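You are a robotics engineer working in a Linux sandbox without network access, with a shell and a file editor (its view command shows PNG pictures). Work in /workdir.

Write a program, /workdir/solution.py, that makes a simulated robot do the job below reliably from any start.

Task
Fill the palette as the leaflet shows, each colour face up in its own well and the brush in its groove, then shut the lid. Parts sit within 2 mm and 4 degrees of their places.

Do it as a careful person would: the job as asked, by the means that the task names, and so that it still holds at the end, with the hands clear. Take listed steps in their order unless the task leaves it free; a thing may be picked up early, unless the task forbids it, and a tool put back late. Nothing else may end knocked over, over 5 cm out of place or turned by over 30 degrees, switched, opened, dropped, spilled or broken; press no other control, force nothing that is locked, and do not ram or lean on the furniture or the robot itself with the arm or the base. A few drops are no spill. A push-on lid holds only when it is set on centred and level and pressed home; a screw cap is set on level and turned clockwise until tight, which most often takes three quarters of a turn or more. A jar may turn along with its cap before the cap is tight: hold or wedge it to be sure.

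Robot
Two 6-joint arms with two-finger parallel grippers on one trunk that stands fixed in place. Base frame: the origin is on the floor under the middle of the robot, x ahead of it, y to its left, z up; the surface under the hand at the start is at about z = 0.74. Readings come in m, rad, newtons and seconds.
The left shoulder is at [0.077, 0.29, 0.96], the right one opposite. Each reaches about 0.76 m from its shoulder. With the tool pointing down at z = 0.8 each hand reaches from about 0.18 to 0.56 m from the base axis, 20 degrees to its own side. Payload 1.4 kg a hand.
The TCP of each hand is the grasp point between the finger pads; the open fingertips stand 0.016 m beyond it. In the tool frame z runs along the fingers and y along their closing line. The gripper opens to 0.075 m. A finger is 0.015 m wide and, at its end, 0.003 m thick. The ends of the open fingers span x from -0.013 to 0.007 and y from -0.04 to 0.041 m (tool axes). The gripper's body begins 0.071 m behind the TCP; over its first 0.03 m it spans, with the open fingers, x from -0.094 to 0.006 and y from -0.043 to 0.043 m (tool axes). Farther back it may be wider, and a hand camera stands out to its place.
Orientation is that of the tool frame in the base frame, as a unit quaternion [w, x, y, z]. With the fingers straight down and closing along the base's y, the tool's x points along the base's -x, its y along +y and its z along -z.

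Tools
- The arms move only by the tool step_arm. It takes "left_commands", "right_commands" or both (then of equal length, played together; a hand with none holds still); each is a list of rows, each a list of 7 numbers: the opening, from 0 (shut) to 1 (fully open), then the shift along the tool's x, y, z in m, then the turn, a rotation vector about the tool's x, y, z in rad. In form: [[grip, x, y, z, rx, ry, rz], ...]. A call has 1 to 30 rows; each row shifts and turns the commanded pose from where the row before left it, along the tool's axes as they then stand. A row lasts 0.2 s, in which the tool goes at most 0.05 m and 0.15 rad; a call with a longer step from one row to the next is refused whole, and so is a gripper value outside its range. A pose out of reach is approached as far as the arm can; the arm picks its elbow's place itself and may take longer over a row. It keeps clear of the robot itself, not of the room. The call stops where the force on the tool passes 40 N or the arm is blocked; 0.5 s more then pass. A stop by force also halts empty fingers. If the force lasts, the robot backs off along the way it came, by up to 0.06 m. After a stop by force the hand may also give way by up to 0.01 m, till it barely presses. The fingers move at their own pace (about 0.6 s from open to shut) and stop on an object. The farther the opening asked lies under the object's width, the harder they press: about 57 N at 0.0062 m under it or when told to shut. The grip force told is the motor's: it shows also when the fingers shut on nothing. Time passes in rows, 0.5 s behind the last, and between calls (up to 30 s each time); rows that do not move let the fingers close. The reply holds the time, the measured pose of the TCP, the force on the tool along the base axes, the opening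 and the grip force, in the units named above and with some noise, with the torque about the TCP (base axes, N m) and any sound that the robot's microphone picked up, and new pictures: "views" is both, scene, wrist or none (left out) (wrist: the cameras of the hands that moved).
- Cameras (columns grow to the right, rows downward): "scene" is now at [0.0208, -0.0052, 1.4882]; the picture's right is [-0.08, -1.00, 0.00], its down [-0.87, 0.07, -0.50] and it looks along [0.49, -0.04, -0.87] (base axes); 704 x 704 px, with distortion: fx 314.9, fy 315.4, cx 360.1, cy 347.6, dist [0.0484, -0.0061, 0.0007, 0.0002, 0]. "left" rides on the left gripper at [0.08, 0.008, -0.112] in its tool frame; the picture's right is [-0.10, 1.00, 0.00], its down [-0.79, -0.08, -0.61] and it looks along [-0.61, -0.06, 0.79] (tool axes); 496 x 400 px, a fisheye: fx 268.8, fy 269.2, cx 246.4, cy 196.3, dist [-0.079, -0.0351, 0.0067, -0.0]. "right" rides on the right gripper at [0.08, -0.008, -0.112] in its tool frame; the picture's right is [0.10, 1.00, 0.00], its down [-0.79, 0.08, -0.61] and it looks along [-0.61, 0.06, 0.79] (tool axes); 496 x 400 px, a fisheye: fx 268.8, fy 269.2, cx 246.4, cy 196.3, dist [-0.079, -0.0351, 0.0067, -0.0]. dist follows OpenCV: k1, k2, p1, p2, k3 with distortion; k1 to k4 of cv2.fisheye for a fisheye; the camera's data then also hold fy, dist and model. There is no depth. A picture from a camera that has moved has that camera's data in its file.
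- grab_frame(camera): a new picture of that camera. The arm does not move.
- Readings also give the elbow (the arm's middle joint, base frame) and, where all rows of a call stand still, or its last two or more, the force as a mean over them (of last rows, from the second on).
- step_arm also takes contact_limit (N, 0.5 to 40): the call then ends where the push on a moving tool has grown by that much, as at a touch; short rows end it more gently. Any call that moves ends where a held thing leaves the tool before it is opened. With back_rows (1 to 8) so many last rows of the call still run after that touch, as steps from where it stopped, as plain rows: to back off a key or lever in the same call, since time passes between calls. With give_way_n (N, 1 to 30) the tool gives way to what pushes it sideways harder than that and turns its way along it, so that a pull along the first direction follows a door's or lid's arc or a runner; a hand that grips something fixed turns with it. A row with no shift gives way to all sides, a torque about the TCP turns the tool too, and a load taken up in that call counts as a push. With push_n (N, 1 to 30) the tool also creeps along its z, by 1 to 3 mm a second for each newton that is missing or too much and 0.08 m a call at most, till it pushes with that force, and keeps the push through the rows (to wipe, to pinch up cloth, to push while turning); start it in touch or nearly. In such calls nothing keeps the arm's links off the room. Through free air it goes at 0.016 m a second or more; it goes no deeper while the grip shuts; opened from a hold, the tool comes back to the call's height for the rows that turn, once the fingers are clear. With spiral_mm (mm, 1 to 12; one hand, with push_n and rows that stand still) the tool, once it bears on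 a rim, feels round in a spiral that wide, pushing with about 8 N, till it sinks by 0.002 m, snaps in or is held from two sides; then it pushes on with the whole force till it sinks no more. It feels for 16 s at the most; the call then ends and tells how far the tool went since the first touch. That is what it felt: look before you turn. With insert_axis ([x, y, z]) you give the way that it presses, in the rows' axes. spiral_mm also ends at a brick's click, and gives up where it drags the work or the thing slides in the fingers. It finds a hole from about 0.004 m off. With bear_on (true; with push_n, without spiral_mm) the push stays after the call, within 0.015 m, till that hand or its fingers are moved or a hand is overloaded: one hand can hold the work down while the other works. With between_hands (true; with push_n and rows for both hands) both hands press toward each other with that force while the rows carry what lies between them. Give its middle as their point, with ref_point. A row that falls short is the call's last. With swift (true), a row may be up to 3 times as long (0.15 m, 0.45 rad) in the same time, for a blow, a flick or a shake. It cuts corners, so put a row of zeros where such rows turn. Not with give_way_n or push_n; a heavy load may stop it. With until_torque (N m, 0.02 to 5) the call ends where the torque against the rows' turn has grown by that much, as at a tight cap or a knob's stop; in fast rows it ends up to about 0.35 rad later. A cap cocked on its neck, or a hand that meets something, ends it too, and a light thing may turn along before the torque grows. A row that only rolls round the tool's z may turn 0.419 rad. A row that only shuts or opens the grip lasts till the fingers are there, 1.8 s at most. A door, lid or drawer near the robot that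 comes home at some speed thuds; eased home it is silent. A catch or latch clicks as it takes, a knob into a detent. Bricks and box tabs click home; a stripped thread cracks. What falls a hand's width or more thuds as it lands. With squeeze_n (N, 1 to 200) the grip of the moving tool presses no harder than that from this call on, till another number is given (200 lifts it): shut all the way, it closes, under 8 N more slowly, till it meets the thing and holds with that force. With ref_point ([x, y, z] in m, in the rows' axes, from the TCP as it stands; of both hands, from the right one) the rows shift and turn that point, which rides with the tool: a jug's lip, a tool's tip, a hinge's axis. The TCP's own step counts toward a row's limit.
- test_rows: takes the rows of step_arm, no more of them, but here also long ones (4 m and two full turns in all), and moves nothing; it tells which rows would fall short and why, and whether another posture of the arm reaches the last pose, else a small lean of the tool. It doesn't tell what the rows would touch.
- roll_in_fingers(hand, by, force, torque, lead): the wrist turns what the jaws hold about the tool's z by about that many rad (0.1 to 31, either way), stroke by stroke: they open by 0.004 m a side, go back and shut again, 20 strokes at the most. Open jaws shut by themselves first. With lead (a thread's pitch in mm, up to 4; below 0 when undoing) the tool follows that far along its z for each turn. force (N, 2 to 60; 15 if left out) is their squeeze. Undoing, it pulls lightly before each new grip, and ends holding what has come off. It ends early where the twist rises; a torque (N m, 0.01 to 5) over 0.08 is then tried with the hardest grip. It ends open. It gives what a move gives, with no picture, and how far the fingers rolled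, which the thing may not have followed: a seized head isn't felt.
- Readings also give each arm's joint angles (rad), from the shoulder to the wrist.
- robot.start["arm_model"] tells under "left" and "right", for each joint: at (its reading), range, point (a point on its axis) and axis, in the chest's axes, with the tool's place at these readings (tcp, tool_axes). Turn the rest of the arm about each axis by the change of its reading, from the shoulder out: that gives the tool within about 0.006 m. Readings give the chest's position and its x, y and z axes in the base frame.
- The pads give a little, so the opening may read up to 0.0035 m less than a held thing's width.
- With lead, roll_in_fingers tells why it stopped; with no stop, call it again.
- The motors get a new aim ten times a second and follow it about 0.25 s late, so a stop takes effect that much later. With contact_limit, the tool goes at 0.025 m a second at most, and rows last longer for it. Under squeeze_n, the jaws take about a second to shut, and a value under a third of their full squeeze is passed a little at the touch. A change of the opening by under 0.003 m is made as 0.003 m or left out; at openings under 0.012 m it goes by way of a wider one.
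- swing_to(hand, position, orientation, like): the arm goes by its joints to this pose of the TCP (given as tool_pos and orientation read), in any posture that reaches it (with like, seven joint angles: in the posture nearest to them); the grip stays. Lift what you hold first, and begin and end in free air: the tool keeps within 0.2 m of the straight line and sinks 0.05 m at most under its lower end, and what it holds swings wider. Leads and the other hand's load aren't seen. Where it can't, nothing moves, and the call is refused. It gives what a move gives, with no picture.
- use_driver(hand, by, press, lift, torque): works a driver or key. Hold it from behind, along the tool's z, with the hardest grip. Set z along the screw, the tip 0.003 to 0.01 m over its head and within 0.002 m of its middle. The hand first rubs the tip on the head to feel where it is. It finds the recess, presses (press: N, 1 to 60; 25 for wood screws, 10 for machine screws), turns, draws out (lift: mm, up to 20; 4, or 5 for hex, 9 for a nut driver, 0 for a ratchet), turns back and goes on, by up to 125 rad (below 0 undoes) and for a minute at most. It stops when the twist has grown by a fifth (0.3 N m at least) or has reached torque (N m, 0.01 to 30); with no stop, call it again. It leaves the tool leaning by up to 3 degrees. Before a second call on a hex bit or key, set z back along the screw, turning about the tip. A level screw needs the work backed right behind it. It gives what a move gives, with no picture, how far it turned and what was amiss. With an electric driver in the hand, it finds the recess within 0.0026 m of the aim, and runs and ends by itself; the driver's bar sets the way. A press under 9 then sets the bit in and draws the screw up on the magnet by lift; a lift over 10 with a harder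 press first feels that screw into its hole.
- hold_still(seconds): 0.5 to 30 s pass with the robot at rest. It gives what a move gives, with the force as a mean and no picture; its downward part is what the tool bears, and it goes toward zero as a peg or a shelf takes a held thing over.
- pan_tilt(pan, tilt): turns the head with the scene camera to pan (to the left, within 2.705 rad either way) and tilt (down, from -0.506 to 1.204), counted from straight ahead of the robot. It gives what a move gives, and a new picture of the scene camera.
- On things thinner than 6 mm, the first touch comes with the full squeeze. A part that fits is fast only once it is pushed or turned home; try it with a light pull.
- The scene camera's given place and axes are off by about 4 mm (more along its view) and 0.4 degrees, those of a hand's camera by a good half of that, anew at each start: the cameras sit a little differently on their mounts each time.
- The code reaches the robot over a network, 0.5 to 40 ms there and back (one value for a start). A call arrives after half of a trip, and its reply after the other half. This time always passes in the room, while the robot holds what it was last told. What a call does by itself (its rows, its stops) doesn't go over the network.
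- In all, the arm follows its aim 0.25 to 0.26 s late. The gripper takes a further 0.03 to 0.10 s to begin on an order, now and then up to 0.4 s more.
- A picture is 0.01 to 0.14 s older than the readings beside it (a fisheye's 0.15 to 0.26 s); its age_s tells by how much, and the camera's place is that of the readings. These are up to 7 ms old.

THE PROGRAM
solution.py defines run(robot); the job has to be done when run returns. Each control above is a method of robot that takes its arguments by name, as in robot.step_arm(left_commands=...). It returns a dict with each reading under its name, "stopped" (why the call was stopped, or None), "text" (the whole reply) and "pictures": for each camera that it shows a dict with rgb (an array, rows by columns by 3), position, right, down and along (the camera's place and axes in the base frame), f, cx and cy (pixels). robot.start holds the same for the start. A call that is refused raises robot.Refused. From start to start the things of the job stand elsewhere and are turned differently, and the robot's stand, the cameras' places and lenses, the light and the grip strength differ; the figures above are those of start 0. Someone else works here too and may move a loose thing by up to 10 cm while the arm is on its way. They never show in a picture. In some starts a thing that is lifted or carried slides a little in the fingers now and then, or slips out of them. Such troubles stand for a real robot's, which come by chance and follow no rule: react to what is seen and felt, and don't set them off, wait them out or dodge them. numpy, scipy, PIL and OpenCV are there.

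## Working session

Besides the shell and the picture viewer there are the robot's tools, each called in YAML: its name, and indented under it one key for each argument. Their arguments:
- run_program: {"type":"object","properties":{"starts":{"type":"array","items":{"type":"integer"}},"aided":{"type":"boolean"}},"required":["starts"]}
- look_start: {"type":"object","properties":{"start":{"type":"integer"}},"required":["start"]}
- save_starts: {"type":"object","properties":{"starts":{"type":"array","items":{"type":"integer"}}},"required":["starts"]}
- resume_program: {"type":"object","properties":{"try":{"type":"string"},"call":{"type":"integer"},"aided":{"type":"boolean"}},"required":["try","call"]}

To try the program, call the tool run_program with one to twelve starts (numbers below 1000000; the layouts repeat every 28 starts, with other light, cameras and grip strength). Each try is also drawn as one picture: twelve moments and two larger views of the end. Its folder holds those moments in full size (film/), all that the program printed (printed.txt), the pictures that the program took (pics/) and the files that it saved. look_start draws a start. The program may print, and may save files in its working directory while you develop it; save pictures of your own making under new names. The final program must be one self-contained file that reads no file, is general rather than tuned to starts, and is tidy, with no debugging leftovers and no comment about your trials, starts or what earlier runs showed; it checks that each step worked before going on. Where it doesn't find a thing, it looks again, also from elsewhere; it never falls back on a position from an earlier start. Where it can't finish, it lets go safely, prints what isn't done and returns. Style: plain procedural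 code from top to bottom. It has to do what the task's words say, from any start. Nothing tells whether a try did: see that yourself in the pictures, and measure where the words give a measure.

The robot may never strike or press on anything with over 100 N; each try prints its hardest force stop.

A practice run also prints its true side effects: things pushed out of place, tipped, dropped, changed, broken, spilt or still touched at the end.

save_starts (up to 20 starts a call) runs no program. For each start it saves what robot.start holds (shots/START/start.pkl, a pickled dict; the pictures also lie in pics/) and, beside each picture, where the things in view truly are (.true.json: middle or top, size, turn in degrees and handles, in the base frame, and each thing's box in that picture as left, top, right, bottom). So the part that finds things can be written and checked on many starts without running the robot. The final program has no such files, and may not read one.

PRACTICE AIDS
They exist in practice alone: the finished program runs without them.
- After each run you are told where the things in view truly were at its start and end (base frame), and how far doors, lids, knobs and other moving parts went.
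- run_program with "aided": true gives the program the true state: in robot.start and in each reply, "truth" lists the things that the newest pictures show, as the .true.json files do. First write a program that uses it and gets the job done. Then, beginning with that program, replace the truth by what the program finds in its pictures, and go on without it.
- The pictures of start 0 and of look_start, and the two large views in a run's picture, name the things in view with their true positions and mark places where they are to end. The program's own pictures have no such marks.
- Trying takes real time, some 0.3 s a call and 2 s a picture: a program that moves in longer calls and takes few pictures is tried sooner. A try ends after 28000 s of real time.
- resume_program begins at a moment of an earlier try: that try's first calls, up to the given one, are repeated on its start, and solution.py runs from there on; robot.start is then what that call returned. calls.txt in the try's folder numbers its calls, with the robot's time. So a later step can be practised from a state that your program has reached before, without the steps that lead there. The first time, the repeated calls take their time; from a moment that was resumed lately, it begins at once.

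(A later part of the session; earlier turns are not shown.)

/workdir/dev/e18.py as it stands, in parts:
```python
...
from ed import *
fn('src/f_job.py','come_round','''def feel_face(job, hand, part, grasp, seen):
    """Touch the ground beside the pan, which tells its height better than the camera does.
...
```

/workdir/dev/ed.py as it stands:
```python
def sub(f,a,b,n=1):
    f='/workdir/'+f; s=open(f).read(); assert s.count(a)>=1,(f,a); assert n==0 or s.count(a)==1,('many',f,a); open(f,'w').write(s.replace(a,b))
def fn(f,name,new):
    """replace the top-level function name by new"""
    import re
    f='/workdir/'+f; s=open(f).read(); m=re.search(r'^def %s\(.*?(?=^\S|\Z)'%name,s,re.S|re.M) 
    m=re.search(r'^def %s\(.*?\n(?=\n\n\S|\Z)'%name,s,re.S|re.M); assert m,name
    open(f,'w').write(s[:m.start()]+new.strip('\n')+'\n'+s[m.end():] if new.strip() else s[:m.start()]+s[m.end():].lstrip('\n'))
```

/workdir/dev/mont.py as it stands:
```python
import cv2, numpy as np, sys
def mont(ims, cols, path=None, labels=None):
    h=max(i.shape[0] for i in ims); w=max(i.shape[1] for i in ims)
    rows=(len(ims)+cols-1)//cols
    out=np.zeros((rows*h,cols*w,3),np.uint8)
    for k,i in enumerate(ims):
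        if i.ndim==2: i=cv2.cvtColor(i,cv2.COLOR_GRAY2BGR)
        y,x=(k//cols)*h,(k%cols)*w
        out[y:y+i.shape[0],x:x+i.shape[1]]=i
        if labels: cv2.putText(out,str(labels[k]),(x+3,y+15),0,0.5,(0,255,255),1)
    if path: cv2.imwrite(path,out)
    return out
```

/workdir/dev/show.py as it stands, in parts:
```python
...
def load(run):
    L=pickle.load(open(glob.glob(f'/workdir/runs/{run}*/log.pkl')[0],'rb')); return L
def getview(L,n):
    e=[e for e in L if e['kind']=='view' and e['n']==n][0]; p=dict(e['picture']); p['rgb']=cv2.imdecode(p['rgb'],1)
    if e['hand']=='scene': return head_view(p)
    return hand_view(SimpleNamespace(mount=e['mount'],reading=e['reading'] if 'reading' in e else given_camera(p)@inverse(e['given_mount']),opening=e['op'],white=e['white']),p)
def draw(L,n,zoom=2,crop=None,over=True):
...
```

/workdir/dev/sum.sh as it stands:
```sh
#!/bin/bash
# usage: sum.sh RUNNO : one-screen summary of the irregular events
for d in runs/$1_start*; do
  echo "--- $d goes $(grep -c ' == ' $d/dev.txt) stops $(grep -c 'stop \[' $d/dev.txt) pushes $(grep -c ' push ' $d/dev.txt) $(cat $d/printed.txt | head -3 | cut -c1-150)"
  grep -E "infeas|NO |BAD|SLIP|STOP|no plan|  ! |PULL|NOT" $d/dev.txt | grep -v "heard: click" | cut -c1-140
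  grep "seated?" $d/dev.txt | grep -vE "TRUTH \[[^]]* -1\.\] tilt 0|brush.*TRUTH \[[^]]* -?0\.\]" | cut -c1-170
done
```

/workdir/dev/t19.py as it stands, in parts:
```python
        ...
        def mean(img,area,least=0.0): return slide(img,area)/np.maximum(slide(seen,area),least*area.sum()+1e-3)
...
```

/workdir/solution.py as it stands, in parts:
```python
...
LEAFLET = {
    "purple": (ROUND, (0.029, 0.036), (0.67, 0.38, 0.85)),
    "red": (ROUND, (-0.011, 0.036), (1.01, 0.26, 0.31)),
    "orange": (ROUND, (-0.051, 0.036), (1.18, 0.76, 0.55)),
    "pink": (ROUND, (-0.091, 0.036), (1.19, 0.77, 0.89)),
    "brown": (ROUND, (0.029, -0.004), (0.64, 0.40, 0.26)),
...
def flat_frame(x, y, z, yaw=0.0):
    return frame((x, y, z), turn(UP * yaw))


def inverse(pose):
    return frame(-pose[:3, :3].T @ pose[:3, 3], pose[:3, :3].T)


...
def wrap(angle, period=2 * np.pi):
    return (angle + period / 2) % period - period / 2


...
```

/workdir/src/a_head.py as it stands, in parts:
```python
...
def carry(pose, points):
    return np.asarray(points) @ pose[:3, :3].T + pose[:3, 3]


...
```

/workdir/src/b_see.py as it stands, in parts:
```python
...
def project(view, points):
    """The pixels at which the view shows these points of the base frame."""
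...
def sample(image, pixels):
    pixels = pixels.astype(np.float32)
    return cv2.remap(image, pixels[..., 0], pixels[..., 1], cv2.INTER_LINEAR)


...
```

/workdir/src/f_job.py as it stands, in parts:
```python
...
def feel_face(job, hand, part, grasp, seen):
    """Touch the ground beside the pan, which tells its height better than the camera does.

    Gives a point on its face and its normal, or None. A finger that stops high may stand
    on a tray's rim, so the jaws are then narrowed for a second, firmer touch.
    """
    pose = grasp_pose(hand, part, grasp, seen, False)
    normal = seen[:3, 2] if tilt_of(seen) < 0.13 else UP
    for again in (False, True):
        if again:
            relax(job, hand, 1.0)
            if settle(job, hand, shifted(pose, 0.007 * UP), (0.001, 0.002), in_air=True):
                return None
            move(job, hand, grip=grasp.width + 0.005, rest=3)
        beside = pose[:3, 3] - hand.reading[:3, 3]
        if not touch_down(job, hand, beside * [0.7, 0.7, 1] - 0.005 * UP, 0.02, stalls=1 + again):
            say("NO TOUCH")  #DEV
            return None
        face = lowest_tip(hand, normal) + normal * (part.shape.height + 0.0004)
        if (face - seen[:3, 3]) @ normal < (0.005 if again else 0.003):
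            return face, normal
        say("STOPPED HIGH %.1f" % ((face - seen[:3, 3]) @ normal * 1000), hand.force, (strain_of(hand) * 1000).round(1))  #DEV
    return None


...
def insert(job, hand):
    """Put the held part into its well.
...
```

run_program:
  starts: [178,180,171,158,133,116,190,193]
  aided: true

```text
start 178: the program ran to its end; ended at 923 s after 754 calls; force stops 0; side effects: none; picture: runs/028_start178/film.png
truly, at the start (base frame, m): palette case middle [0.478, 0.019, 0.745], turned 1.0 degrees; round colour pan middle [0.468, 0.354, 0.748], turned -88.0 degrees; round colour pan middle [0.548, -0.24, 0.748], turned -88.0 degrees; round colour pan middle [0.537, 0.288, 0.748], turned -88.0 degrees; round colour pan middle [0.471, 0.218, 0.748], turned -88.0 degrees; round colour pan middle [0.469, 0.286, 0.748], turned -88.0 degrees; round colour pan middle [0.535, 0.356, 0.748], turned -88.0 degrees; round colour pan middle [0.526, -0.182, 0.748], turned 167.0 degrees; round colour pan middle [0.539, 0.22, 0.748], turned -88.0 degrees; oblong powder pan middle [0.482, -0.345, 0.748], turned -88.0 degrees; oblong powder pan middle [0.55, -0.328, 0.748], turned -88.0 degrees; double-ended brush middle [0.477, -0.217, 0.756], turned -88.0 degrees; pan and brush tray middle [0.514, -0.259, 0.748], turned -88.0 degrees; face cloth middle [0.546, 0.516, 0.758], its own corners [[0.644, 0.604, 0.756], [0.455, 0.605, 0.747], [0.446, 0.453, 0.747], [0.644, 0.426, 0.751]], 39% lying open; face cloth tray middle [0.545, 0.515, 0.76], turned -90.0 degrees; pressed pan tray middle [0.503, 0.287, 0.745], turned -88.0 degrees
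truly, at the end (base frame, m): palette case middle [0.44, 0.017, 0.745], turned 2.0 degrees; round colour pan middle [0.348, 0.049, 0.75], turned -125.0 degrees; round colour pan middle [0.388, 0.051, 0.75], turned 3.0 degrees; round colour pan middle [0.428, 0.052, 0.75], turned -82.0 degrees; round colour pan middle [0.468, 0.053, 0.75], turned -116.0 degrees; round colour pan middle [0.349, 0.009, 0.75], turned -123.0 degrees; round colour pan middle [0.389, 0.011, 0.75], turned 172.0 degrees; round colour pan middle [0.43, 0.012, 0.75], turned 160.0 degrees; round colour pan middle [0.47, 0.014, 0.75], turned -102.0 degrees; oblong powder pan middle [0.522, 0.055, 0.75], turned -178.0 degrees; oblong powder pan middle [0.523, 0.016, 0.75], turned 2.0 degrees; double-ended brush middle [0.443, -0.025, 0.751], turned -177.0 degrees; face cloth middle [0.546, 0.516, 0.758], its own corners [[0.644, 0.604, 0.756], [0.455, 0.605, 0.747], [0.446, 0.453, 0.747], [0.644, 0.426, 0.751]], 39% lying open; face cloth tray middle [0.545, 0.515, 0.76], turned -90.0 degrees; pressed pan tray middle [0.503, 0.287, 0.745], turned -88.0 degrees; pan and brush tray middle [0.514, -0.259, 0.748], turned -88.0 degrees
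truly, parts that move: palette lid turns from 0 (shut) to 108 (open) degrees: 108.7 at the start, -0 to 110 on the way, -0 at the end

start 180: the program ran to its end; ended at 1139 s after 903 calls; force stops 0; side effects: none; picture: runs/028_start180/film.png
truly, at the start (base frame, m): palette case middle [0.511, -0.012, 0.745], turned -23.0 degrees; round colour pan middle [0.431, 0.279, 0.748], turned -92.0 degrees; round colour pan middle [0.504, -0.287, 0.748], turned -90.0 degrees; round colour pan middle [0.497, 0.209, 0.748], turned -92.0 degrees; round colour pan middle [0.428, 0.143, 0.748], turned -92.0 degrees; round colour pan middle [0.429, 0.211, 0.748], turned -92.0 degrees; round colour pan middle [0.499, 0.277, 0.748], turned -92.0 degrees; round colour pan middle [0.488, -0.237, 0.748], turned 117.0 degrees; round colour pan middle [0.496, 0.142, 0.748], turned -92.0 degrees; oblong powder pan middle [0.435, -0.39, 0.748], turned -90.0 degrees; oblong powder pan middle [0.504, -0.375, 0.748], turned -90.0 degrees; double-ended brush middle [0.434, -0.262, 0.756], turned -90.0 degrees; pressed pan tray middle [0.463, 0.21, 0.745], turned -92.0 degrees; palette lid middle [0.547, 0.071, 0.81], turned to 108.7 degrees (shut 0.0, open 108.0); pan and brush tray middle [0.47, -0.305, 0.748], turned -90.0 degrees; face cloth middle [0.496, 0.466, 0.758], its own corners [[0.594, 0.554, 0.756], [0.405, 0.555, 0.747], [0.396, 0.403, 0.747], [0.594, 0.376, 0.751]], 39% lying open
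truly, at the end (base frame, m): palette case middle [0.478, -0.015, 0.745], turned -27.0 degrees; round colour pan middle [0.414, 0.058, 0.75], turned 151.0 degrees; round colour pan middle [0.449, 0.04, 0.75], turned -25.0 degrees; round colour pan middle [0.484, 0.021, 0.75], turned 138.0 degrees; round colour pan middle [0.519, 0.003, 0.75], turned 51.0 degrees; round colour pan middle [0.395, 0.022, 0.75], turned -166.0 degrees; round colour pan middle [0.431, 0.004, 0.75], turned -116.0 degrees; round colour pan middle [0.466, -0.015, 0.75], turned 98.0 degrees; round colour pan middle [0.501, -0.033, 0.75], turned -87.0 degrees; oblong powder pan middle [0.568, -0.022, 0.75], turned -27.0 degrees; oblong powder pan middle [0.549, -0.058, 0.75], turned -27.0 degrees; double-ended brush middle [0.46, -0.053, 0.751], turned 153.0 degrees; face cloth middle [0.496, 0.466, 0.758], its own corners [[0.594, 0.554, 0.756], [0.405, 0.555, 0.747], [0.396, 0.403, 0.747], [0.594, 0.376, 0.751]], 39% lying open; face cloth tray middle [0.495, 0.465, 0.76], turned -90.0 degrees; pan and brush tray middle [0.47, -0.305, 0.748], turned -90.0 degrees; pressed pan tray middle [0.463, 0.21, 0.745], turned -92.0 degrees
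truly, parts that move: palette lid turns from 0 (shut) to 108 (open) degrees: 108.7 at the start, -0 to 110 on the way, -0 at the end

start 171: the program ran to its end; ended at 1153 s after 929 calls; force stops 0; side effects: none; picture: runs/028_start171/film.png
truly, at the start (base frame, m): palette case middle [0.489, 0.101, 0.745], turned 22.0 degrees; round colour pan middle [0.469, 0.44, 0.748], turned -88.0 degrees; round colour pan middle [0.547, -0.138, 0.748], turned -86.0 degrees; round colour pan middle [0.539, 0.374, 0.748], turned -88.0 degrees; round colour pan middle [0.474, 0.304, 0.748], turned -88.0 degrees; round colour pan middle [0.471, 0.372, 0.748], turned -88.0 degrees; round colour pan middle [0.537, 0.442, 0.748], turned -88.0 degrees; round colour pan middle [0.542, -0.071, 0.748], turned -86.0 degrees; round colour pan middle [0.541, 0.306, 0.748], turned -88.0 degrees; oblong powder pan middle [0.485, -0.245, 0.748], turned -86.0 degrees; oblong powder pan middle [0.553, -0.225, 0.748], turned -86.0 degrees; double-ended brush middle [0.475, -0.118, 0.756], turned -86.0 degrees; pan and brush tray middle [0.514, -0.158, 0.748], turned -86.0 degrees; pressed pan tray middle [0.505, 0.373, 0.745], turned -88.0 degrees; face cloth middle [0.546, 0.616, 0.758], its own corners [[0.644, 0.704, 0.756], [0.455, 0.705, 0.747], [0.446, 0.553, 0.747], [0.644, 0.526, 0.751]], 39% lying open; face cloth tray middle [0.545, 0.615, 0.76], turned -90.0 degrees
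truly, at the end (base frame, m): palette case middle [0.489, 0.101, 0.745], turned 22.0 degrees; round colour pan middle [0.392, 0.099, 0.75], turned -114.0 degrees; round colour pan middle [0.428, 0.114, 0.75], turned 87.0 degrees; round colour pan middle [0.465, 0.129, 0.75], turned 112.0 degrees; round colour pan middle [0.503, 0.145, 0.75], turned -173.0 degrees; round colour pan middle [0.406, 0.062, 0.75], turned 123.0 degrees; round colour pan middle [0.443, 0.077, 0.75], turned 15.0 degrees; round colour pan middle [0.48, 0.092, 0.75], turned -150.0 degrees; round colour pan middle [0.517, 0.107, 0.75], turned 126.0 degrees; oblong powder pan middle [0.552, 0.165, 0.75], turned -158.0 degrees; oblong powder pan middle [0.567, 0.128, 0.75], turned 22.0 degrees; double-ended brush middle [0.505, 0.063, 0.751], turned 22.0 degrees; pressed pan tray middle [0.505, 0.373, 0.745], turned -88.0 degrees; face cloth middle [0.546, 0.616, 0.758], its own corners [[0.644, 0.704, 0.756], [0.455, 0.705, 0.747], [0.446, 0.553, 0.747], [0.644, 0.526, 0.751]], 39% lying open; face cloth tray middle [0.545, 0.615, 0.76], turned -90.0 degrees; pan and brush tray middle [0.513, -0.158, 0.748], turned -86.0 degrees
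truly, parts that move: palette lid turns from 0 (shut) to 108 (open) degrees: 108.7 at the start, -0 to 109.4 on the way, -0 at the end

start 158: the program ran to its end; ended at 814 s after 676 calls; force stops 0; side effects: none; picture: runs/028_start158/film.png
truly, at the start (base frame, m): palette case middle [0.471, -0.069, 0.745], turned -138.0 degrees; round colour pan middle [0.421, 0.243, 0.748], turned -87.0 degrees; round colour pan middle [0.504, -0.337, 0.748], turned -90.0 degrees; round colour pan middle [0.493, 0.179, 0.748], turned -87.0 degrees; round colour pan middle [0.429, 0.107, 0.748], turned -87.0 degrees; round colour pan middle [0.425, 0.175, 0.748], turned -87.0 degrees; round colour pan middle [0.489, 0.247, 0.748], turned -87.0 degrees; round colour pan middle [0.483, -0.272, 0.748], turned -132.0 degrees; round colour pan middle [0.497, 0.111, 0.748], turned -87.0 degrees; oblong powder pan middle [0.435, -0.44, 0.748], turned -90.0 degrees; oblong powder pan middle [0.504, -0.425, 0.748], turned -90.0 degrees; double-ended brush middle [0.434, -0.312, 0.756], turned -90.0 degrees; palette lid middle [0.531, -0.138, 0.81], turned to 108.7 degrees (shut 0.0, open 108.0); pressed pan tray middle [0.459, 0.177, 0.745], turned -87.0 degrees; pan and brush tray middle [0.47, -0.355, 0.748], turned -90.0 degrees; face cloth middle [0.496, 0.416, 0.758], its own corners [[0.594, 0.504, 0.756], [0.405, 0.505, 0.747], [0.396, 0.353, 0.747], [0.594, 0.326, 0.751]], 39% lying open
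truly, at the end (base frame, m): palette case middle [0.471, -0.07, 0.745], turned -138.0 degrees; round colour pan middle [0.561, -0.036, 0.75], turned -172.0 degrees; round colour pan middle [0.532, -0.063, 0.75], turned -129.0 degrees; round colour pan middle [0.502, -0.089, 0.75], turned -135.0 degrees; round colour pan middle [0.472, -0.116, 0.75], turned -150.0 degrees; round colour pan middle [0.535, -0.005, 0.75], turned -104.0 degrees; round colour pan middle [0.505, -0.032, 0.75], turned -104.0 degrees; round colour pan middle [0.476, -0.058, 0.75], turned 8.0 degrees; round colour pan middle [0.446, -0.086, 0.75], turned -165.0 degrees; oblong powder pan middle [0.432, -0.151, 0.75], turned 42.0 degrees; oblong powder pan middle [0.406, -0.122, 0.75], turned 42.0 degrees; double-ended brush middle [0.444, -0.038, 0.751], turned -138.0 degrees; face cloth middle [0.496, 0.416, 0.758], its own corners [[0.594, 0.504, 0.756], [0.405, 0.505, 0.747], [0.396, 0.353, 0.747], [0.594, 0.326, 0.751]], 39% lying open; pan and brush tray middle [0.47, -0.355, 0.748], turned -90.0 degrees; face cloth tray middle [0.495, 0.415, 0.76], turned -90.0 degrees; pressed pan tray middle [0.459, 0.177, 0.745], turned -87.0 degrees
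truly, parts that move: palette lid turns from 0 (shut) to 108 (open) degrees: 108.7 at the start, -0 to 109.3 on the way, -0 at the end

start 133: the program ran to its end; ended at 905 s after 750 calls; force stops 0; side effects: none; picture: runs/028_start133/film.png
truly, at the start (base frame, m): palette case middle [0.515, 0.046, 0.745], turned -24.0 degrees; round colour pan middle [0.435, 0.388, 0.748], turned -89.0 degrees; round colour pan middle [0.491, -0.207, 0.748], turned -94.0 degrees; round colour pan middle [0.505, 0.321, 0.748], turned -89.0 degrees; round colour pan middle [0.438, 0.252, 0.748], turned -89.0 degrees; round colour pan middle [0.437, 0.32, 0.748], turned -89.0 degrees; round colour pan middle [0.503, 0.389, 0.748], turned -89.0 degrees; round colour pan middle [0.514, -0.124, 0.748], turned 56.0 degrees; round colour pan middle [0.506, 0.253, 0.748], turned -89.0 degrees; oblong powder pan middle [0.415, -0.304, 0.748], turned -94.0 degrees; oblong powder pan middle [0.485, -0.294, 0.748], turned -94.0 degrees; double-ended brush middle [0.423, -0.176, 0.756], turned -94.0 degrees; pressed pan tray middle [0.471, 0.321, 0.745], turned -89.0 degrees; pan and brush tray middle [0.456, -0.222, 0.748], turned -94.0 degrees; palette lid middle [0.552, 0.13, 0.81], turned to 108.7 degrees (shut 0.0, open 108.0); face cloth middle [0.496, 0.566, 0.758], its own corners [[0.594, 0.654, 0.756], [0.405, 0.655, 0.747], [0.396, 0.503, 0.747], [0.594, 0.476, 0.751]], 39% lying open
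truly, at the end (base frame, m): palette case middle [0.474, 0.049, 0.745], turned -23.0 degrees; round colour pan middle [0.404, 0.117, 0.75], turned -121.0 degrees; round colour pan middle [0.441, 0.101, 0.75], turned -26.0 degrees; round colour pan middle [0.478, 0.086, 0.75], turned 99.0 degrees; round colour pan middle [0.515, 0.069, 0.75], turned 136.0 degrees; round colour pan middle [0.389, 0.08, 0.75], turned -111.0 degrees; round colour pan middle [0.426, 0.065, 0.75], turned 170.0 degrees; round colour pan middle [0.462, 0.048, 0.75], turned 111.0 degrees; round colour pan middle [0.499, 0.033, 0.75], turned 8.0 degrees; oblong powder pan middle [0.564, 0.047, 0.75], turned -23.0 degrees; oblong powder pan middle [0.548, 0.012, 0.75], turned -23.0 degrees; double-ended brush middle [0.457, 0.011, 0.751], turned 156.0 degrees; face cloth middle [0.496, 0.566, 0.758], its own corners [[0.594, 0.654, 0.756], [0.405, 0.655, 0.747], [0.396, 0.503, 0.747], [0.594, 0.476, 0.751]], 39% lying open; pressed pan tray middle [0.471, 0.32, 0.745], turned -89.0 degrees; face cloth tray middle [0.495, 0.565, 0.76], turned -90.0 degrees; pan and brush tray middle [0.456, -0.222, 0.748], turned -94.0 degrees
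truly, parts that move: palette lid turns from 0 (shut) to 108 (open) degrees: 108.7 at the start, -0 to 110 on the way, -0 at the end

start 116: the program ran to its end; ended at 1081 s after 923 calls; force stops 0; side effects: none; picture: runs/028_start116/film.png
truly, at the start (base frame, m): palette case middle [0.549, -0.081, 0.745], turned -82.0 degrees; round colour pan middle [0.471, 0.254, 0.748], turned -86.0 degrees; round colour pan middle [0.554, -0.337, 0.748], turned -90.0 degrees; round colour pan middle [0.543, 0.19, 0.748], turned -86.0 degrees; round colour pan middle [0.48, 0.118, 0.748], turned -86.0 degrees; round colour pan middle [0.476, 0.186, 0.748], turned -86.0 degrees; round colour pan middle [0.539, 0.258, 0.748], turned -86.0 degrees; round colour pan middle [0.558, -0.254, 0.748], turned -109.0 degrees; round colour pan middle [0.548, 0.123, 0.748], turned -86.0 degrees; oblong powder pan middle [0.485, -0.44, 0.748], turned -90.0 degrees; oblong powder pan middle [0.554, -0.425, 0.748], turned -90.0 degrees; double-ended brush middle [0.484, -0.312, 0.756], turned -90.0 degrees; pan and brush tray middle [0.52, -0.355, 0.748], turned -90.0 degrees; palette lid middle [0.639, -0.068, 0.81], turned to 108.7 degrees (shut 0.0, open 108.0); face cloth middle [0.546, 0.416, 0.758], its own corners [[0.644, 0.504, 0.756], [0.455, 0.505, 0.747], [0.446, 0.353, 0.747], [0.644, 0.326, 0.751]], 39% lying open; face cloth tray middle [0.545, 0.415, 0.76], turned -90.0 degrees
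truly, at the end (base frame, m): palette case middle [0.509, -0.084, 0.745], turned -83.0 degrees; round colour pan middle [0.533, 0.01, 0.75], turned -74.0 degrees; round colour pan middle [0.538, -0.029, 0.75], turned -90.0 degrees; round colour pan middle [0.542, -0.069, 0.75], turned 52.0 degrees; round colour pan middle [0.548, -0.109, 0.75], turned -116.0 degrees; round colour pan middle [0.494, 0.006, 0.75], turned -116.0 degrees; round colour pan middle [0.498, -0.034, 0.75], turned -40.0 degrees; round colour pan middle [0.503, -0.074, 0.75], turned -87.0 degrees; round colour pan middle [0.508, -0.114, 0.75], turned 99.0 degrees; oblong powder pan middle [0.554, -0.161, 0.75], turned -83.0 degrees; oblong powder pan middle [0.516, -0.166, 0.75], turned -83.0 degrees; double-ended brush middle [0.468, -0.088, 0.751], turned -83.0 degrees; pan and brush tray middle [0.52, -0.355, 0.748], turned -90.0 degrees; face cloth middle [0.546, 0.416, 0.758], its own corners [[0.644, 0.504, 0.756], [0.455, 0.505, 0.747], [0.446, 0.353, 0.747], [0.644, 0.326, 0.751]], 39% lying open; face cloth tray middle [0.545, 0.415, 0.76], turned -90.0 degrees; pressed pan tray middle [0.51, 0.188, 0.745], turned -86.0 degrees
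truly, parts that move: palette lid turns from 0 (shut) to 108 (open) degrees: 108.7 at the start, -0 to 110 on the way, -0 at the end

start 190: the program ran to its end; ended at 975 s after 817 calls; force stops 0; side effects: none; picture: runs/028_start190/film.png
truly, at the start (base frame, m): palette case middle [0.503, -0.009, 0.745], turned -14.0 degrees; round colour pan middle [0.453, 0.306, 0.748], turned -80.0 degrees; round colour pan middle [0.544, -0.235, 0.748], turned -88.0 degrees; round colour pan middle [0.533, 0.252, 0.748], turned -80.0 degrees; round colour pan middle [0.478, 0.172, 0.748], turned -80.0 degrees; round colour pan middle [0.466, 0.239, 0.748], turned -80.0 degrees; round colour pan middle [0.52, 0.319, 0.748], turned -80.0 degrees; round colour pan middle [0.523, -0.18, 0.748], turned 97.0 degrees; round colour pan middle [0.545, 0.185, 0.748], turned -80.0 degrees; oblong powder pan middle [0.478, -0.34, 0.748], turned -88.0 degrees; oblong powder pan middle [0.547, -0.323, 0.748], turned -88.0 degrees; double-ended brush middle [0.473, -0.212, 0.756], turned -88.0 degrees; palette lid middle [0.526, 0.079, 0.81], turned to 108.7 degrees (shut 0.0, open 108.0); pressed pan tray middle [0.499, 0.246, 0.745], turned -80.0 degrees; pan and brush tray middle [0.511, -0.254, 0.748], turned -88.0 degrees; face cloth middle [0.546, 0.516, 0.758], its own corners [[0.644, 0.604, 0.756], [0.455, 0.605, 0.747], [0.446, 0.453, 0.747], [0.644, 0.426, 0.751]], 39% lying open
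truly, at the end (base frame, m): palette case middle [0.465, -0.011, 0.745], turned -16.0 degrees; round colour pan middle [0.387, 0.049, 0.75], turned 167.0 degrees; round colour pan middle [0.425, 0.037, 0.75], turned -15.0 degrees; round colour pan middle [0.463, 0.026, 0.75], turned 41.0 degrees; round colour pan middle [0.501, 0.015, 0.75], turned 39.0 degrees; round colour pan middle [0.375, 0.01, 0.75], turned -96.0 degrees; round colour pan middle [0.414, -0.002, 0.75], turned 175.0 degrees; round colour pan middle [0.452, -0.013, 0.75], turned -81.0 degrees; round colour pan middle [0.491, -0.024, 0.75], turned -77.0 degrees; oblong powder pan middle [0.554, 0.0, 0.75], turned -17.0 degrees; oblong powder pan middle [0.542, -0.039, 0.75], turned -16.0 degrees; double-ended brush middle [0.454, -0.052, 0.751], turned 164.0 degrees; face cloth middle [0.546, 0.516, 0.758], its own corners [[0.644, 0.604, 0.756], [0.455, 0.605, 0.747], [0.446, 0.453, 0.747], [0.644, 0.426, 0.751]], 39% lying open; face cloth tray middle [0.545, 0.515, 0.76], turned -90.0 degrees; pressed pan tray middle [0.499, 0.245, 0.745], turned -80.0 degrees; pan and brush tray middle [0.51, -0.254, 0.748], turned -88.0 degrees
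truly, parts that move: palette lid turns from 0 (shut) to 108 (open) degrees: 108.7 at the start, -0 to 110 on the way, -0 at the end

start 193: the program ran to its end; ended at 841 s after 722 calls; force stops 0; side effects: none; picture: runs/028_start193/film.png
truly, at the start (base frame, m): palette case middle [0.536, -0.03, 0.745], turned -60.0 degrees; round colour pan middle [0.436, 0.298, 0.748], turned -90.0 degrees; round colour pan middle [0.49, -0.297, 0.748], turned -93.0 degrees; round colour pan middle [0.504, 0.23, 0.748], turned -90.0 degrees; round colour pan middle [0.436, 0.162, 0.748], turned -90.0 degrees; round colour pan middle [0.436, 0.23, 0.748], turned -90.0 degrees; round colour pan middle [0.504, 0.298, 0.748], turned -90.0 degrees; round colour pan middle [0.493, -0.23, 0.748], turned -93.0 degrees; round colour pan middle [0.504, 0.162, 0.748], turned -90.0 degrees; oblong powder pan middle [0.416, -0.397, 0.748], turned -93.0 degrees; oblong powder pan middle [0.486, -0.385, 0.748], turned -93.0 degrees; double-ended brush middle [0.421, -0.269, 0.756], turned -93.0 degrees; face cloth middle [0.496, 0.466, 0.758], its own corners [[0.594, 0.554, 0.756], [0.405, 0.555, 0.747], [0.396, 0.403, 0.747], [0.594, 0.376, 0.751]], 39% lying open; face cloth tray middle [0.495, 0.465, 0.76], turned -90.0 degrees; pan and brush tray middle [0.455, -0.314, 0.748], turned -93.0 degrees; palette lid middle [0.615, 0.016, 0.81], turned to 108.7 degrees (shut 0.0, open 108.0)
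truly, at the end (base frame, m): palette case middle [0.536, -0.03, 0.745], turned -60.0 degrees; round colour pan middle [0.521, 0.065, 0.75], turned -49.0 degrees; round colour pan middle [0.541, 0.031, 0.75], turned -65.0 degrees; round colour pan middle [0.561, -0.004, 0.75], turned -115.0 degrees; round colour pan middle [0.581, -0.037, 0.75], turned -95.0 degrees; round colour pan middle [0.486, 0.046, 0.75], turned -143.0 degrees; round colour pan middle [0.505, 0.011, 0.75], turned 178.0 degrees; round colour pan middle [0.527, -0.024, 0.75], turned -86.0 degrees; round colour pan middle [0.547, -0.058, 0.75], turned -153.0 degrees; oblong powder pan middle [0.608, -0.084, 0.75], turned -60.0 degrees; oblong powder pan middle [0.573, -0.104, 0.75], turned -59.0 degrees; double-ended brush middle [0.5, -0.05, 0.751], turned 121.0 degrees; face cloth middle [0.496, 0.466, 0.758], its own corners [[0.594, 0.554, 0.756], [0.405, 0.555, 0.747], [0.396, 0.403, 0.747], [0.594, 0.376, 0.751]], 39% lying open; face cloth tray middle [0.495, 0.465, 0.76], turned -90.0 degrees; pan and brush tray middle [0.455, -0.314, 0.748], turned -93.0 degrees; pressed pan tray middle [0.47, 0.23, 0.745], turned -90.0 degrees
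truly, parts that move: palette lid turns from 0 (shut) to 108 (open) degrees: 108.7 at the start, -0 to 109.2 on the way, -0 at the end
```

```bash
cd /workdir && dev/sum.sh 028 | cut -c1-150; grep -h "head cream" runs/028*/dev.txt | tr '\n' ' '
```

```text
--- runs/028_start116 goes 17 stops 5 pushes 3 
#7 PULL right 1.2750200804491978 [9.00 -4.84 13.93 | -116.4 116.4 20.5]
#78 STOPPED HIGH 4.6 [ 0.3 -0.6  4.4] [  0.9  -0.  -10.9]
#121 STOPPED HIGH 5.4 [-2.4 -2.5  7.5] [  1.5   0.7 -10.7]
#121 STOPPED HIGH 5.3 [-2.6 -2.3  7.4] [  0.1   0.2 -12.4]
#124 STOPPED HIGH 3.5 [-2.6 -3.7  5.9] [ 0.7  1.3 -8. ]
--- runs/028_start133 goes 12 stops 1 pushes 3 
#7 PULL left 1.4800719011019619 [-31.00 -4.84 13.93 | -116.4 116.4 20.5]
#75 STOPPED HIGH 8.7 [-3.4 -1.5  6.6] [  2.2  -0.4 -14.2]
--- runs/028_start158 goes 12 stops 0 pushes 3 
--- runs/028_start171 goes 16 stops 5 pushes 4 
#78 STOPPED HIGH 8.0 [0.5 1.5 3.4] [ -1.2  -3.7 -11.7]
#98 STOPPED HIGH 4.4 [ 1.8 -1.6  5.4] [ -1.1  -0.  -10.3]
--- runs/028_start178 goes 12 stops 1 pushes 3 
#7 PULL left 1.0675531174897093 [-86.00 16.00 13.20 | 0.0 180.0 0.0]
--- runs/028_start180 goes 18 stops 7 pushes 3 
#7 PULL right 1.2550934457209395 [-31.00 -4.84 13.93 | -116.4 116.4 20.5]
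#77 STOPPED HIGH 8.6 [-6.7  2.7  7.2] [ -1.1   1.1 -14.8]
#77 STOPPED HIGH 7.1 [-2.7  2.4  6.2] [ -1.  -0. -15.]
#80 STOPPED HIGH 6.3 [1.6 1.9 5.3] [ -0.8   0.4 -12.4]
#80 STOPPED HIGH 7.4 [-0.1  1.7  5.4] [ -0.1   3.  -16.1]
--- runs/028_start190 goes 13 stops 2 pushes 4 
#7 PULL right 1.2235471710953936 [-31.00 -4.84 13.93 | -116.4 116.4 20.5]
#91 STOPPED HIGH 4.0 [-3.9 -1.3  5.2] [ 1.1 -0.8 -8.6]
#124 seated? green 1.00 [0.43 -0.37 0.60 | -3.3 7.6 -0.0] pinned [ 0.69 -0.4 ] TRUTH [-1. -1.  1.] tilt 9
--- runs/028_start193 goes 13 stops 2 pushes 3 
#166 head cream 0.81 [ 0.498 -0.446] #134 head cream 0.90 [ 0.422 -0.3  ] #126 head cream 0.79 [ 0.44  -0.442] #146 head cream 0.74 [ 0.48  -0.248] #153 head cream 0.66 [0.286 0.02 ] #129 head cream 0.75 [ 0.49  -0.342] #137 head cream 0.62 [ 0.292 -0.137] #177 head cream 0.75 [ 0.44  -0.392] #148 head cream 0.87 [ 0.482 -0.34 ] #135 head cream 0.88 [ 0.414 -0.402] 
```

```bash
cd /workdir && for s in 116:78 133:75 171:78 171:98 190:91 116:121 180:80; do r=${s%:*}; n=${s#*:}; echo "-- $r"; grep -A5 -m1 "^#$n STOPPED" runs/028_start$r/dev.txt | cut -c1-120; done; python - <<'E'
import sys; sys.path.insert(0,'dev')
from show import *
ims=[];lab=[]
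for r,n in ((116,78),(133,75),(171,78),(171,98),(190,91),(116,121),(116,124),(180,80)):
    L=load('028_start%d'%r); ims.append(draw(L,n,2,(120,100))); lab.append('%d #%d'%(r,n))
mont(ims,4,'view/a.png',lab)
E
```

```text
-- 116
#78 STOPPED HIGH 4.6 [ 0.3 -0.6  4.4] [  0.9  -0.  -10.9]
#79 touch [-4.25 -0.93 4.32 | -0.0 -0.7 0.0] F 3.0 cmd [ -0.9   0.4 -12.7]
#80 round [ 0.2  1.5 -0.6] [4, 4]
#81 shut 0.0306 [0.06 0.00 -0.09 | 0.0 0.8 0.0] range 3.6
#81 spot cost 1.1 0.7 0.0 right
#81 set down at [ 0.3   0.02  0.74 -2.27  0.36  0.  ]
-- 133
#75 STOPPED HIGH 8.7 [-3.4 -1.5  6.6] [  2.2  -0.4 -14.2]
#76 touch [-1.42 -0.35 1.82 | -0.4 0.9 -0.0] F 5.1 cmd [ -1.5  -2.2 -11.4]
#77 round [ 1.1 -1.   2.7] [3, 10]
#78 round [-0.4 -1.3 -0.3] [10, 4]
#79 shut 0.0301 [-0.03 0.00 0.48 | 0.0 -0.8 0.0] range 0.6
#80 FIT blue 1 [0.63 0.96 0.63]
-- 171
#78 STOPPED HIGH 8.0 [0.5 1.5 3.4] [ -1.2  -3.7 -11.7]
#79 touch [-0.33 -0.18 0.51 | 0.1 1.0 0.0] F 4.2 cmd [ -1.3  -1.6 -13.4]
#80 round [-1.2 -0.9  2.1] [4, 10]
#81 round [ 0.1 -0.6  0.2] [10, 5]
#82 shut 0.0304 [0.33 0.00 -0.44 | 0.0 1.4 0.0] range -0.4
#82 spot cost 1.0 0.7 0.0 left
-- 171
#98 STOPPED HIGH 4.4 [ 1.8 -1.6  5.4] [ -1.1  -0.  -10.3]
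#99 touch [-2.16 1.19 5.00 | 0.9 2.5 0.0] F 3.5 cmd [  0.   -0.7 -10.8]
#100 round [-0.9  0.7  0.5] [5, 6]
#101 shut 0.0306 [1.05 0.00 -0.82 | 0.0 -2.3 0.0] range 5.4
#102 case skew [0.43 5.22 -1.00 | 1.7 0.1 1.5] 0.93 aim [ 0.44  0.08  0.79  0.41 -0.03  0.05] cost 0.0
#104 laid [0. 1. 0.] [0. 0. 0.] [0.49 -3.84 1.84 | -0.5 -0.3 0.1] tip 5.9 range 2.5 share 0.94 room 50 [4, 4, 1]
-- 190
#91 STOPPED HIGH 4.0 [-3.9 -1.3  5.2] [ 1.1 -0.8 -8.6]
#92 touch [-1.45 -0.36 4.26 | 0.1 -0.3 0.0] F 4.5 cmd [ -1.3  -0.3 -13.3]
#93 round [ 1.  -0.3 -0.3] [3, 5]
#94 shut 0.0303 [-0.89 0.00 0.06 | 0.0 0.0 0.0] range 2.9
#95 case skew [-11.30 -1.97 -0.96 | -1.6 0.4 -1.8] 0.98 aim [ 0.45 -0.02  0.79 -0.98 -0.08 -0.02] cost 0.1
#97 laid [0.6 0.8 0. ] [0. 0. 0.] [-3.08 -3.11 1.85 | 0.0 0.0 -0.1] tip 4.8 range 1.0 share 0.95 room 38 [4, 1, 3]
-- 116
#121 STOPPED HIGH 5.4 [-2.4 -2.5  7.5] [  1.5   0.7 -10.7]
#121 STOPPED HIGH 5.3 [-2.6 -2.3  7.4] [  0.1   0.2 -12.4]
#122 head teal 0.78 [0.307 0.003]
#122 == teal right turn 0.0 lean 5  [0.8 0.  0.4]
#123 spot teal 0.86
#123 skew [-9.50 -7.55 -6.17 | -0.7 0.8 0.0] aim [ 0.31  0.    0.79 -0.52 -0.09  0.  ]
-- 180
#80 STOPPED HIGH 6.3 [1.6 1.9 5.3] [ -0.8   0.4 -12.4]
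#80 STOPPED HIGH 7.4 [-0.1  1.7  5.4] [ -0.1   3.  -16.1]
#81 head brown 0.32 [0.498 0.132]
#82 head brown 0.18 [0.498 0.14 ]
#83 head brown 0.48 [0.498 0.132]
#83 == brown left turn 0.0 lean 5 stop [27.  15.5  0.6]
```

View /workdir/view/a.png

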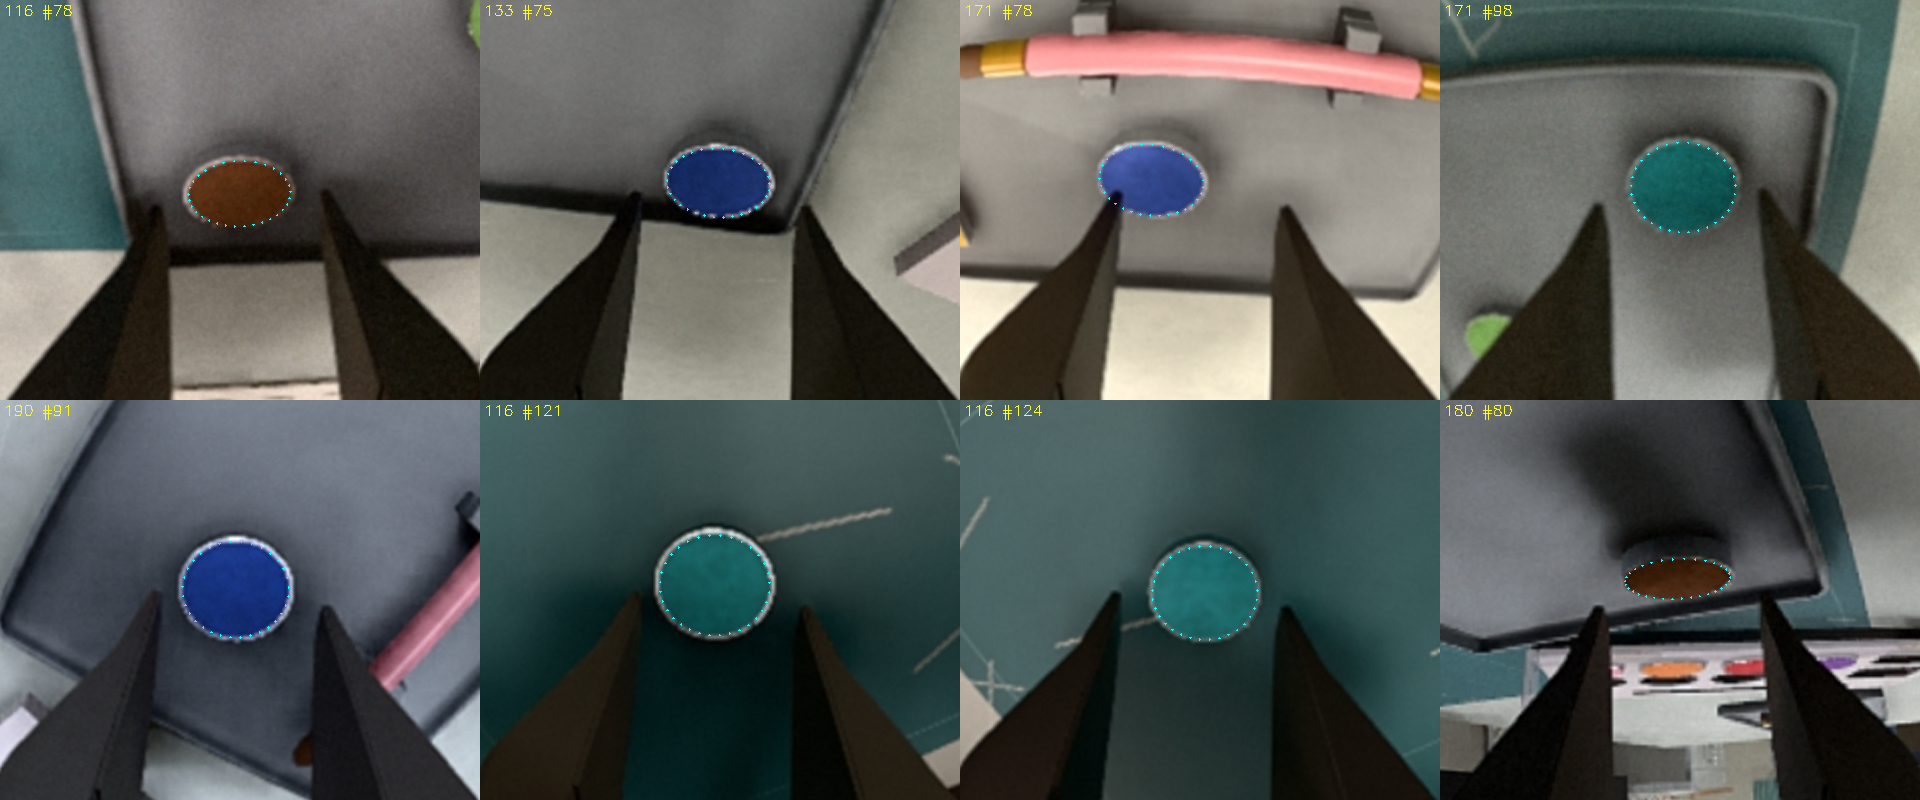

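```bash
cd /workdir && python - <<'E'
import sys; sys.path.insert(0,'dev')
from ed import *
sub('src/f_job.py','(0.005 if again else 0.003)','(0.0065 if again else 0.003)')
E
python - <<'E'
import sys; sys.path.insert(0,'/workdir/dev')
from show import *
import re
ims=[];lab=[]
for r in (178,193,190,133):
    L=load('028_start%d'%r); txt=open('/workdir/runs/028_start%d/dev.txt'%r).read()
    n=int(re.findall(r'#(\d+) spot brush',txt)[0]); m=int(re.findall(r'#(\d+) seated\? brush',txt)[-1])
    for k in (n,m):
        v=getview(L,k); p=[e for e in L if e['kind']=='part' and e['n']==k and e['name']=='brush'][-1]['pose']
        xs,ys=np.meshgrid(np.arange(-0.08,0.08,0.0002),np.arange(-0.016,0.016,0.0002))
        px=project(v,carry(p,np.c_[xs.ravel(),ys.ravel(),0*xs.ravel()])).reshape(*xs.shape,2)
        ims.append(np.ascontiguousarray(sample(v.picture['rgb'],px)[...,::-1])); lab.append('%d #%d'%(r,k))
mont(ims,2,'/workdir/view/a.png',lab)
E
```

```text
(no output)
```

View /workdir/view/a.png

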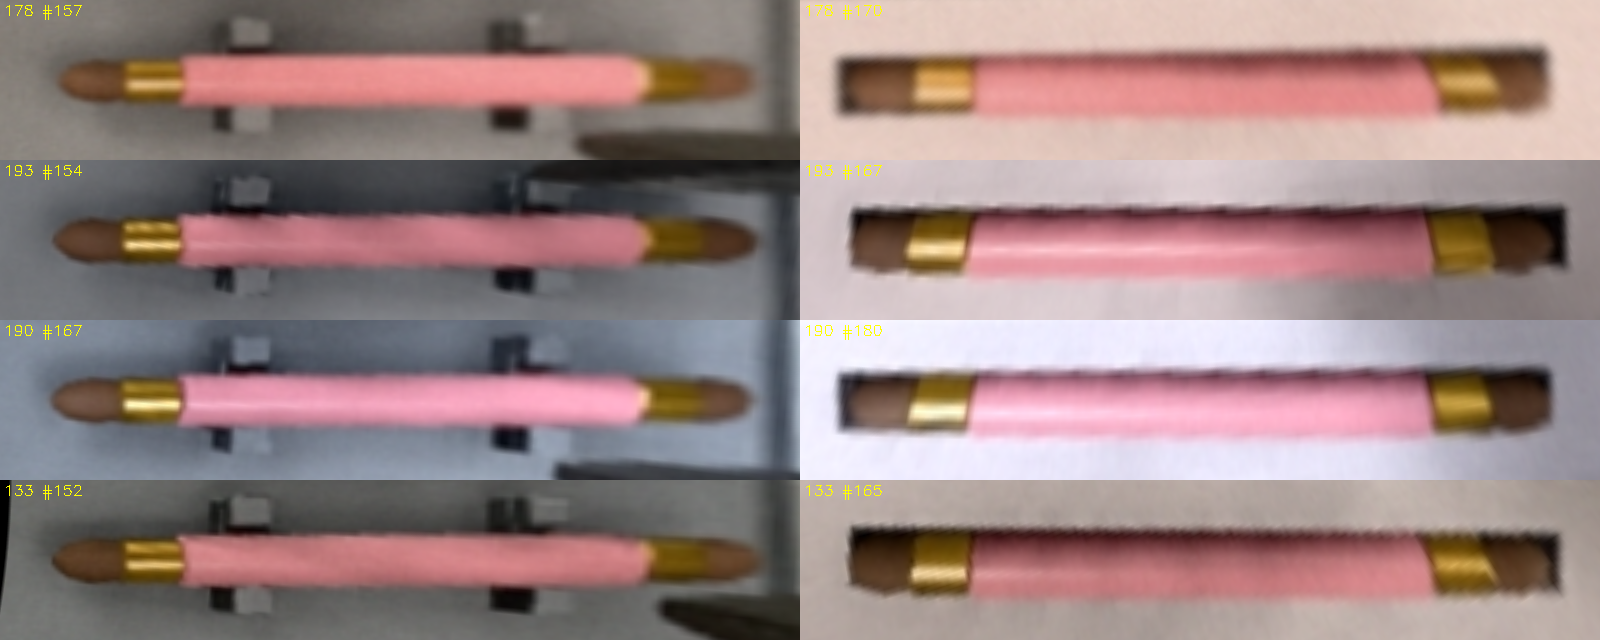

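```bash
cd /workdir && python - <<'E'
import sys; sys.path.insert(0,'/workdir/dev')
from show import *
B=[];O=[];R=[]
for r in sorted(glob.glob('runs/02[578]_*')):
    L=pickle.load(open(r+'/log.pkl','rb'))
    ts=[e['truth'] for e in L if e['kind']=='call' and e['truth']]
    t=ts[-1]; t=t['things'] if isinstance(t,dict) else t
    c=[x for x in t if x['name']=='palette case']; b=[x for x in t if x['name'].endswith('d brush')]
    if not c or not b: continue
    C=flat_frame(*c[0]['centre'][:2],0.751,np.radians(c[0]['yaw']))
    d=carry(inverse(C),b[0]['centre'])-[0,-0.041,0]
    if np.abs(d).max()>0.01: continue
    B.append([*d*1000,wrap(b[0]['yaw']-c[0]['yaw'],180)])
    for x in t:
        if x['name'].endswith(' pan'):
            p=carry(inverse(C),x['centre']); w=min((v[1] for v in LEAFLET.values()),key=lambda w:np.linalg.norm(p[:2]-w))
            (O if 'oblong' in x['name'] else R).append([*(p[:2]-w)*1000,p[2]*1000,wrap(x['yaw']-c[0]['yaw'],180),x['tilt']])
B,O,R=map(np.array,(B,O,R))
print(len(B),'brush |dx| mean %.2f  dy mean %.2f sd %.2f'%(abs(B[:,0]).mean(),B[:,1].mean(),B[:,1].std()),'z',set(B[:,2].round()),'yaw',set(B[:,3]))
print(B[:,:2].round(1).tolist())
print('oblong mean',O.mean(0).round(2),'sd',O.std(0).round(2),'max yaw',abs(O[:,3]).max(),'tilt',O[:,4].max()); print('round mean',R.mean(0).round(2),'sd',R.std(0).round(2),'tilt',R[:,4].max(),'z',set(R[:,2].round()))
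E
cat build.py; python build.py final; python -m py_compile solution.py; awk 'length>120{print FILENAME": "FNR": "length}' solution.py; grep -n "dev_\|DEV\|say(\|six(\|SETTLE" solution.py; python -m pyflakes solution.py 2>&1 | head
```

```text
30 brush |dx| mean 1.13  dy mean -0.75 sd 0.72 z {np.float64(0.0)} yaw {np.float64(0.0), np.float64(1.0), np.float64(-1.0)}
[[0.6, -0.9], [-0.7, -1.1], [-0.0, -0.3], [-1.4, 0.2], [1.3, -1.2], [0.2, -2.2], [-1.1, 0.8], [-1.3, -0.8], [-1.5, -1.4], [-1.5, 0.3], [-0.3, -0.5], [-1.9, -1.1], [-1.2, -1.2], [-1.4, 0.6], [0.5, -2.3], [-1.2, -1.0], [-1.6, -0.1], [1.2, -1.5], [2.6, -1.5], [-1.9, -0.4], [-2.0, -0.5], [-0.5, -0.6], [-1.0, -0.2], [-0.8, -0.6], [-1.3, -0.8], [0.6, -0.2], [1.5, -1.1], [1.2, -1.0], [0.7, -1.4], [-0.7, -0.2]]
oblong mean [-0.1  -1.04 -1.   -0.08  0.  ] sd [0.57 0.72 0.   0.38 0.  ] max yaw 1.0 tilt 0.0
round mean [ 0.19 -0.89 -1.    1.02  0.  ] sd [ 0.63  0.59  0.   46.55  0.  ] tilt 0.0 z {np.float64(-1.0)}
import glob,sys,re
extra=[a for a in sys.argv[1:] if a.endswith('.py')]
final='final' in sys.argv
s='\n\n'.join(open(f).read() for f in sorted(glob.glob('/workdir/src/*.py'))+extra)
if final:
    s='\n'.join(l for l in s.split('\n') if not l.rstrip().endswith('#DEV')).rstrip()+'\n'
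    s=re.sub(r'\n{4,}','\n\n\n',s)
open('/workdir/solution.py','w').write(s); compile(s,'solution.py','exec'); print(len(s.split('\n')),'lines')
1725 lines
python3.13: No module named pyflakes
```

```bash
cd /workdir && python - <<'E'
import sys; sys.path.insert(0,'/workdir/dev')
from show import *
import re
B=[]
W=np.array([LEAFLET[n][1] for n in 'pink orange red purple green teal blue brown cream yellow'.split()])
for r in sorted(glob.glob('runs/02[4578]_*')):
    L=pickle.load(open(r+'/log.pkl','rb'))
    ts=[e['truth'] for e in L if e['kind']=='call' and e['truth']]
    for t in ts[::-1][:40]:
        t=t['things'] if isinstance(t,dict) else t
        p=np.array([x['centre'] for x in t if x['name'].endswith(' pan')]); b=[x for x in t if x['name'].endswith('d brush')]
        if len(p)==10 and b: break
    else: continue
    if abs(p[:,2]-0.75).max()>1e-4: continue
    a=(W-W.mean(0))@[1,1j]; q=(p[:,:2]-p[:,:2].mean(0))@[1,1j]; rot=(q*a.conj()).sum(); rot/=abs(rot)
    d=((np.array(b[0]['centre'][:2])-p[:,:2].mean(0))@[1,1j])/rot+W.mean(0)@[1,1j]+0.041j
    s=re.findall(r'seated\? brush \S+ \[(\S+) (\S+)',open(r+'/dev.txt').read())
    if abs(d)<0.01: B.append([d.real*1000,d.imag*1000,abs(q/rot-a).max()*1000]); print(r[5:],np.round(B[-1],1),'z',b[0]['centre'][2],'seen',s[-1] if s else None) if abs(d)>0.0018 else None
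B=np.array(B); print(len(B),'|dx| mean %.2f sd %.2f; dy mean %.2f sd %.2f; worst pan residual %.2f'%(abs(B[:,0]).mean(),abs(B[:,0]).std(),B[:,1].mean(),B[:,1].std(),B[:,2].max())); print(np.sort(np.hypot(B[:,0],B[:,1])).round(1))
E
```

```text
024_start127 [-1.8 -0.2  0.9] z 0.751 seen ('-2.55', '-1.13')
024_start138 [-1.3 -1.3  0.8] z 0.751 seen ('-0.57', '-1.61')
025_start145 [-1.5  1.1  1. ] z 0.751 seen ('-0.36', '0.05')
027_start158 [-1.8  1.4  1.1] z 0.751 seen ('-1.63', '-1.64')
027_start180 [ 2.3 -0.1  1.1] z 0.751 seen ('1.69', '-0.95')
027_start183 [-2.2  0.3  1.2] z 0.751 seen ('-1.63', '-0.65')
028_start190 [ 1.9 -0.4  0.9] z 0.751 seen ('1.71', '-0.70')
42 |dx| mean 1.21 sd 0.56; dy mean 0.03 sd 0.71; worst pan residual 1.52
[0.2 0.7 0.7 0.7 0.8 0.8 0.9 0.9 1.  1.1 1.2 1.3 1.3 1.3 1.3 1.4 1.4 1.4 1.5 1.5 1.5 1.6 1.6 1.6 1.6 1.6 1.6 1.6 1.7 1.7 1.7 1.7 1.7 1.8 1.8 1.8 1.8 1.9 1.9 2.2 2.3 2.3]
```

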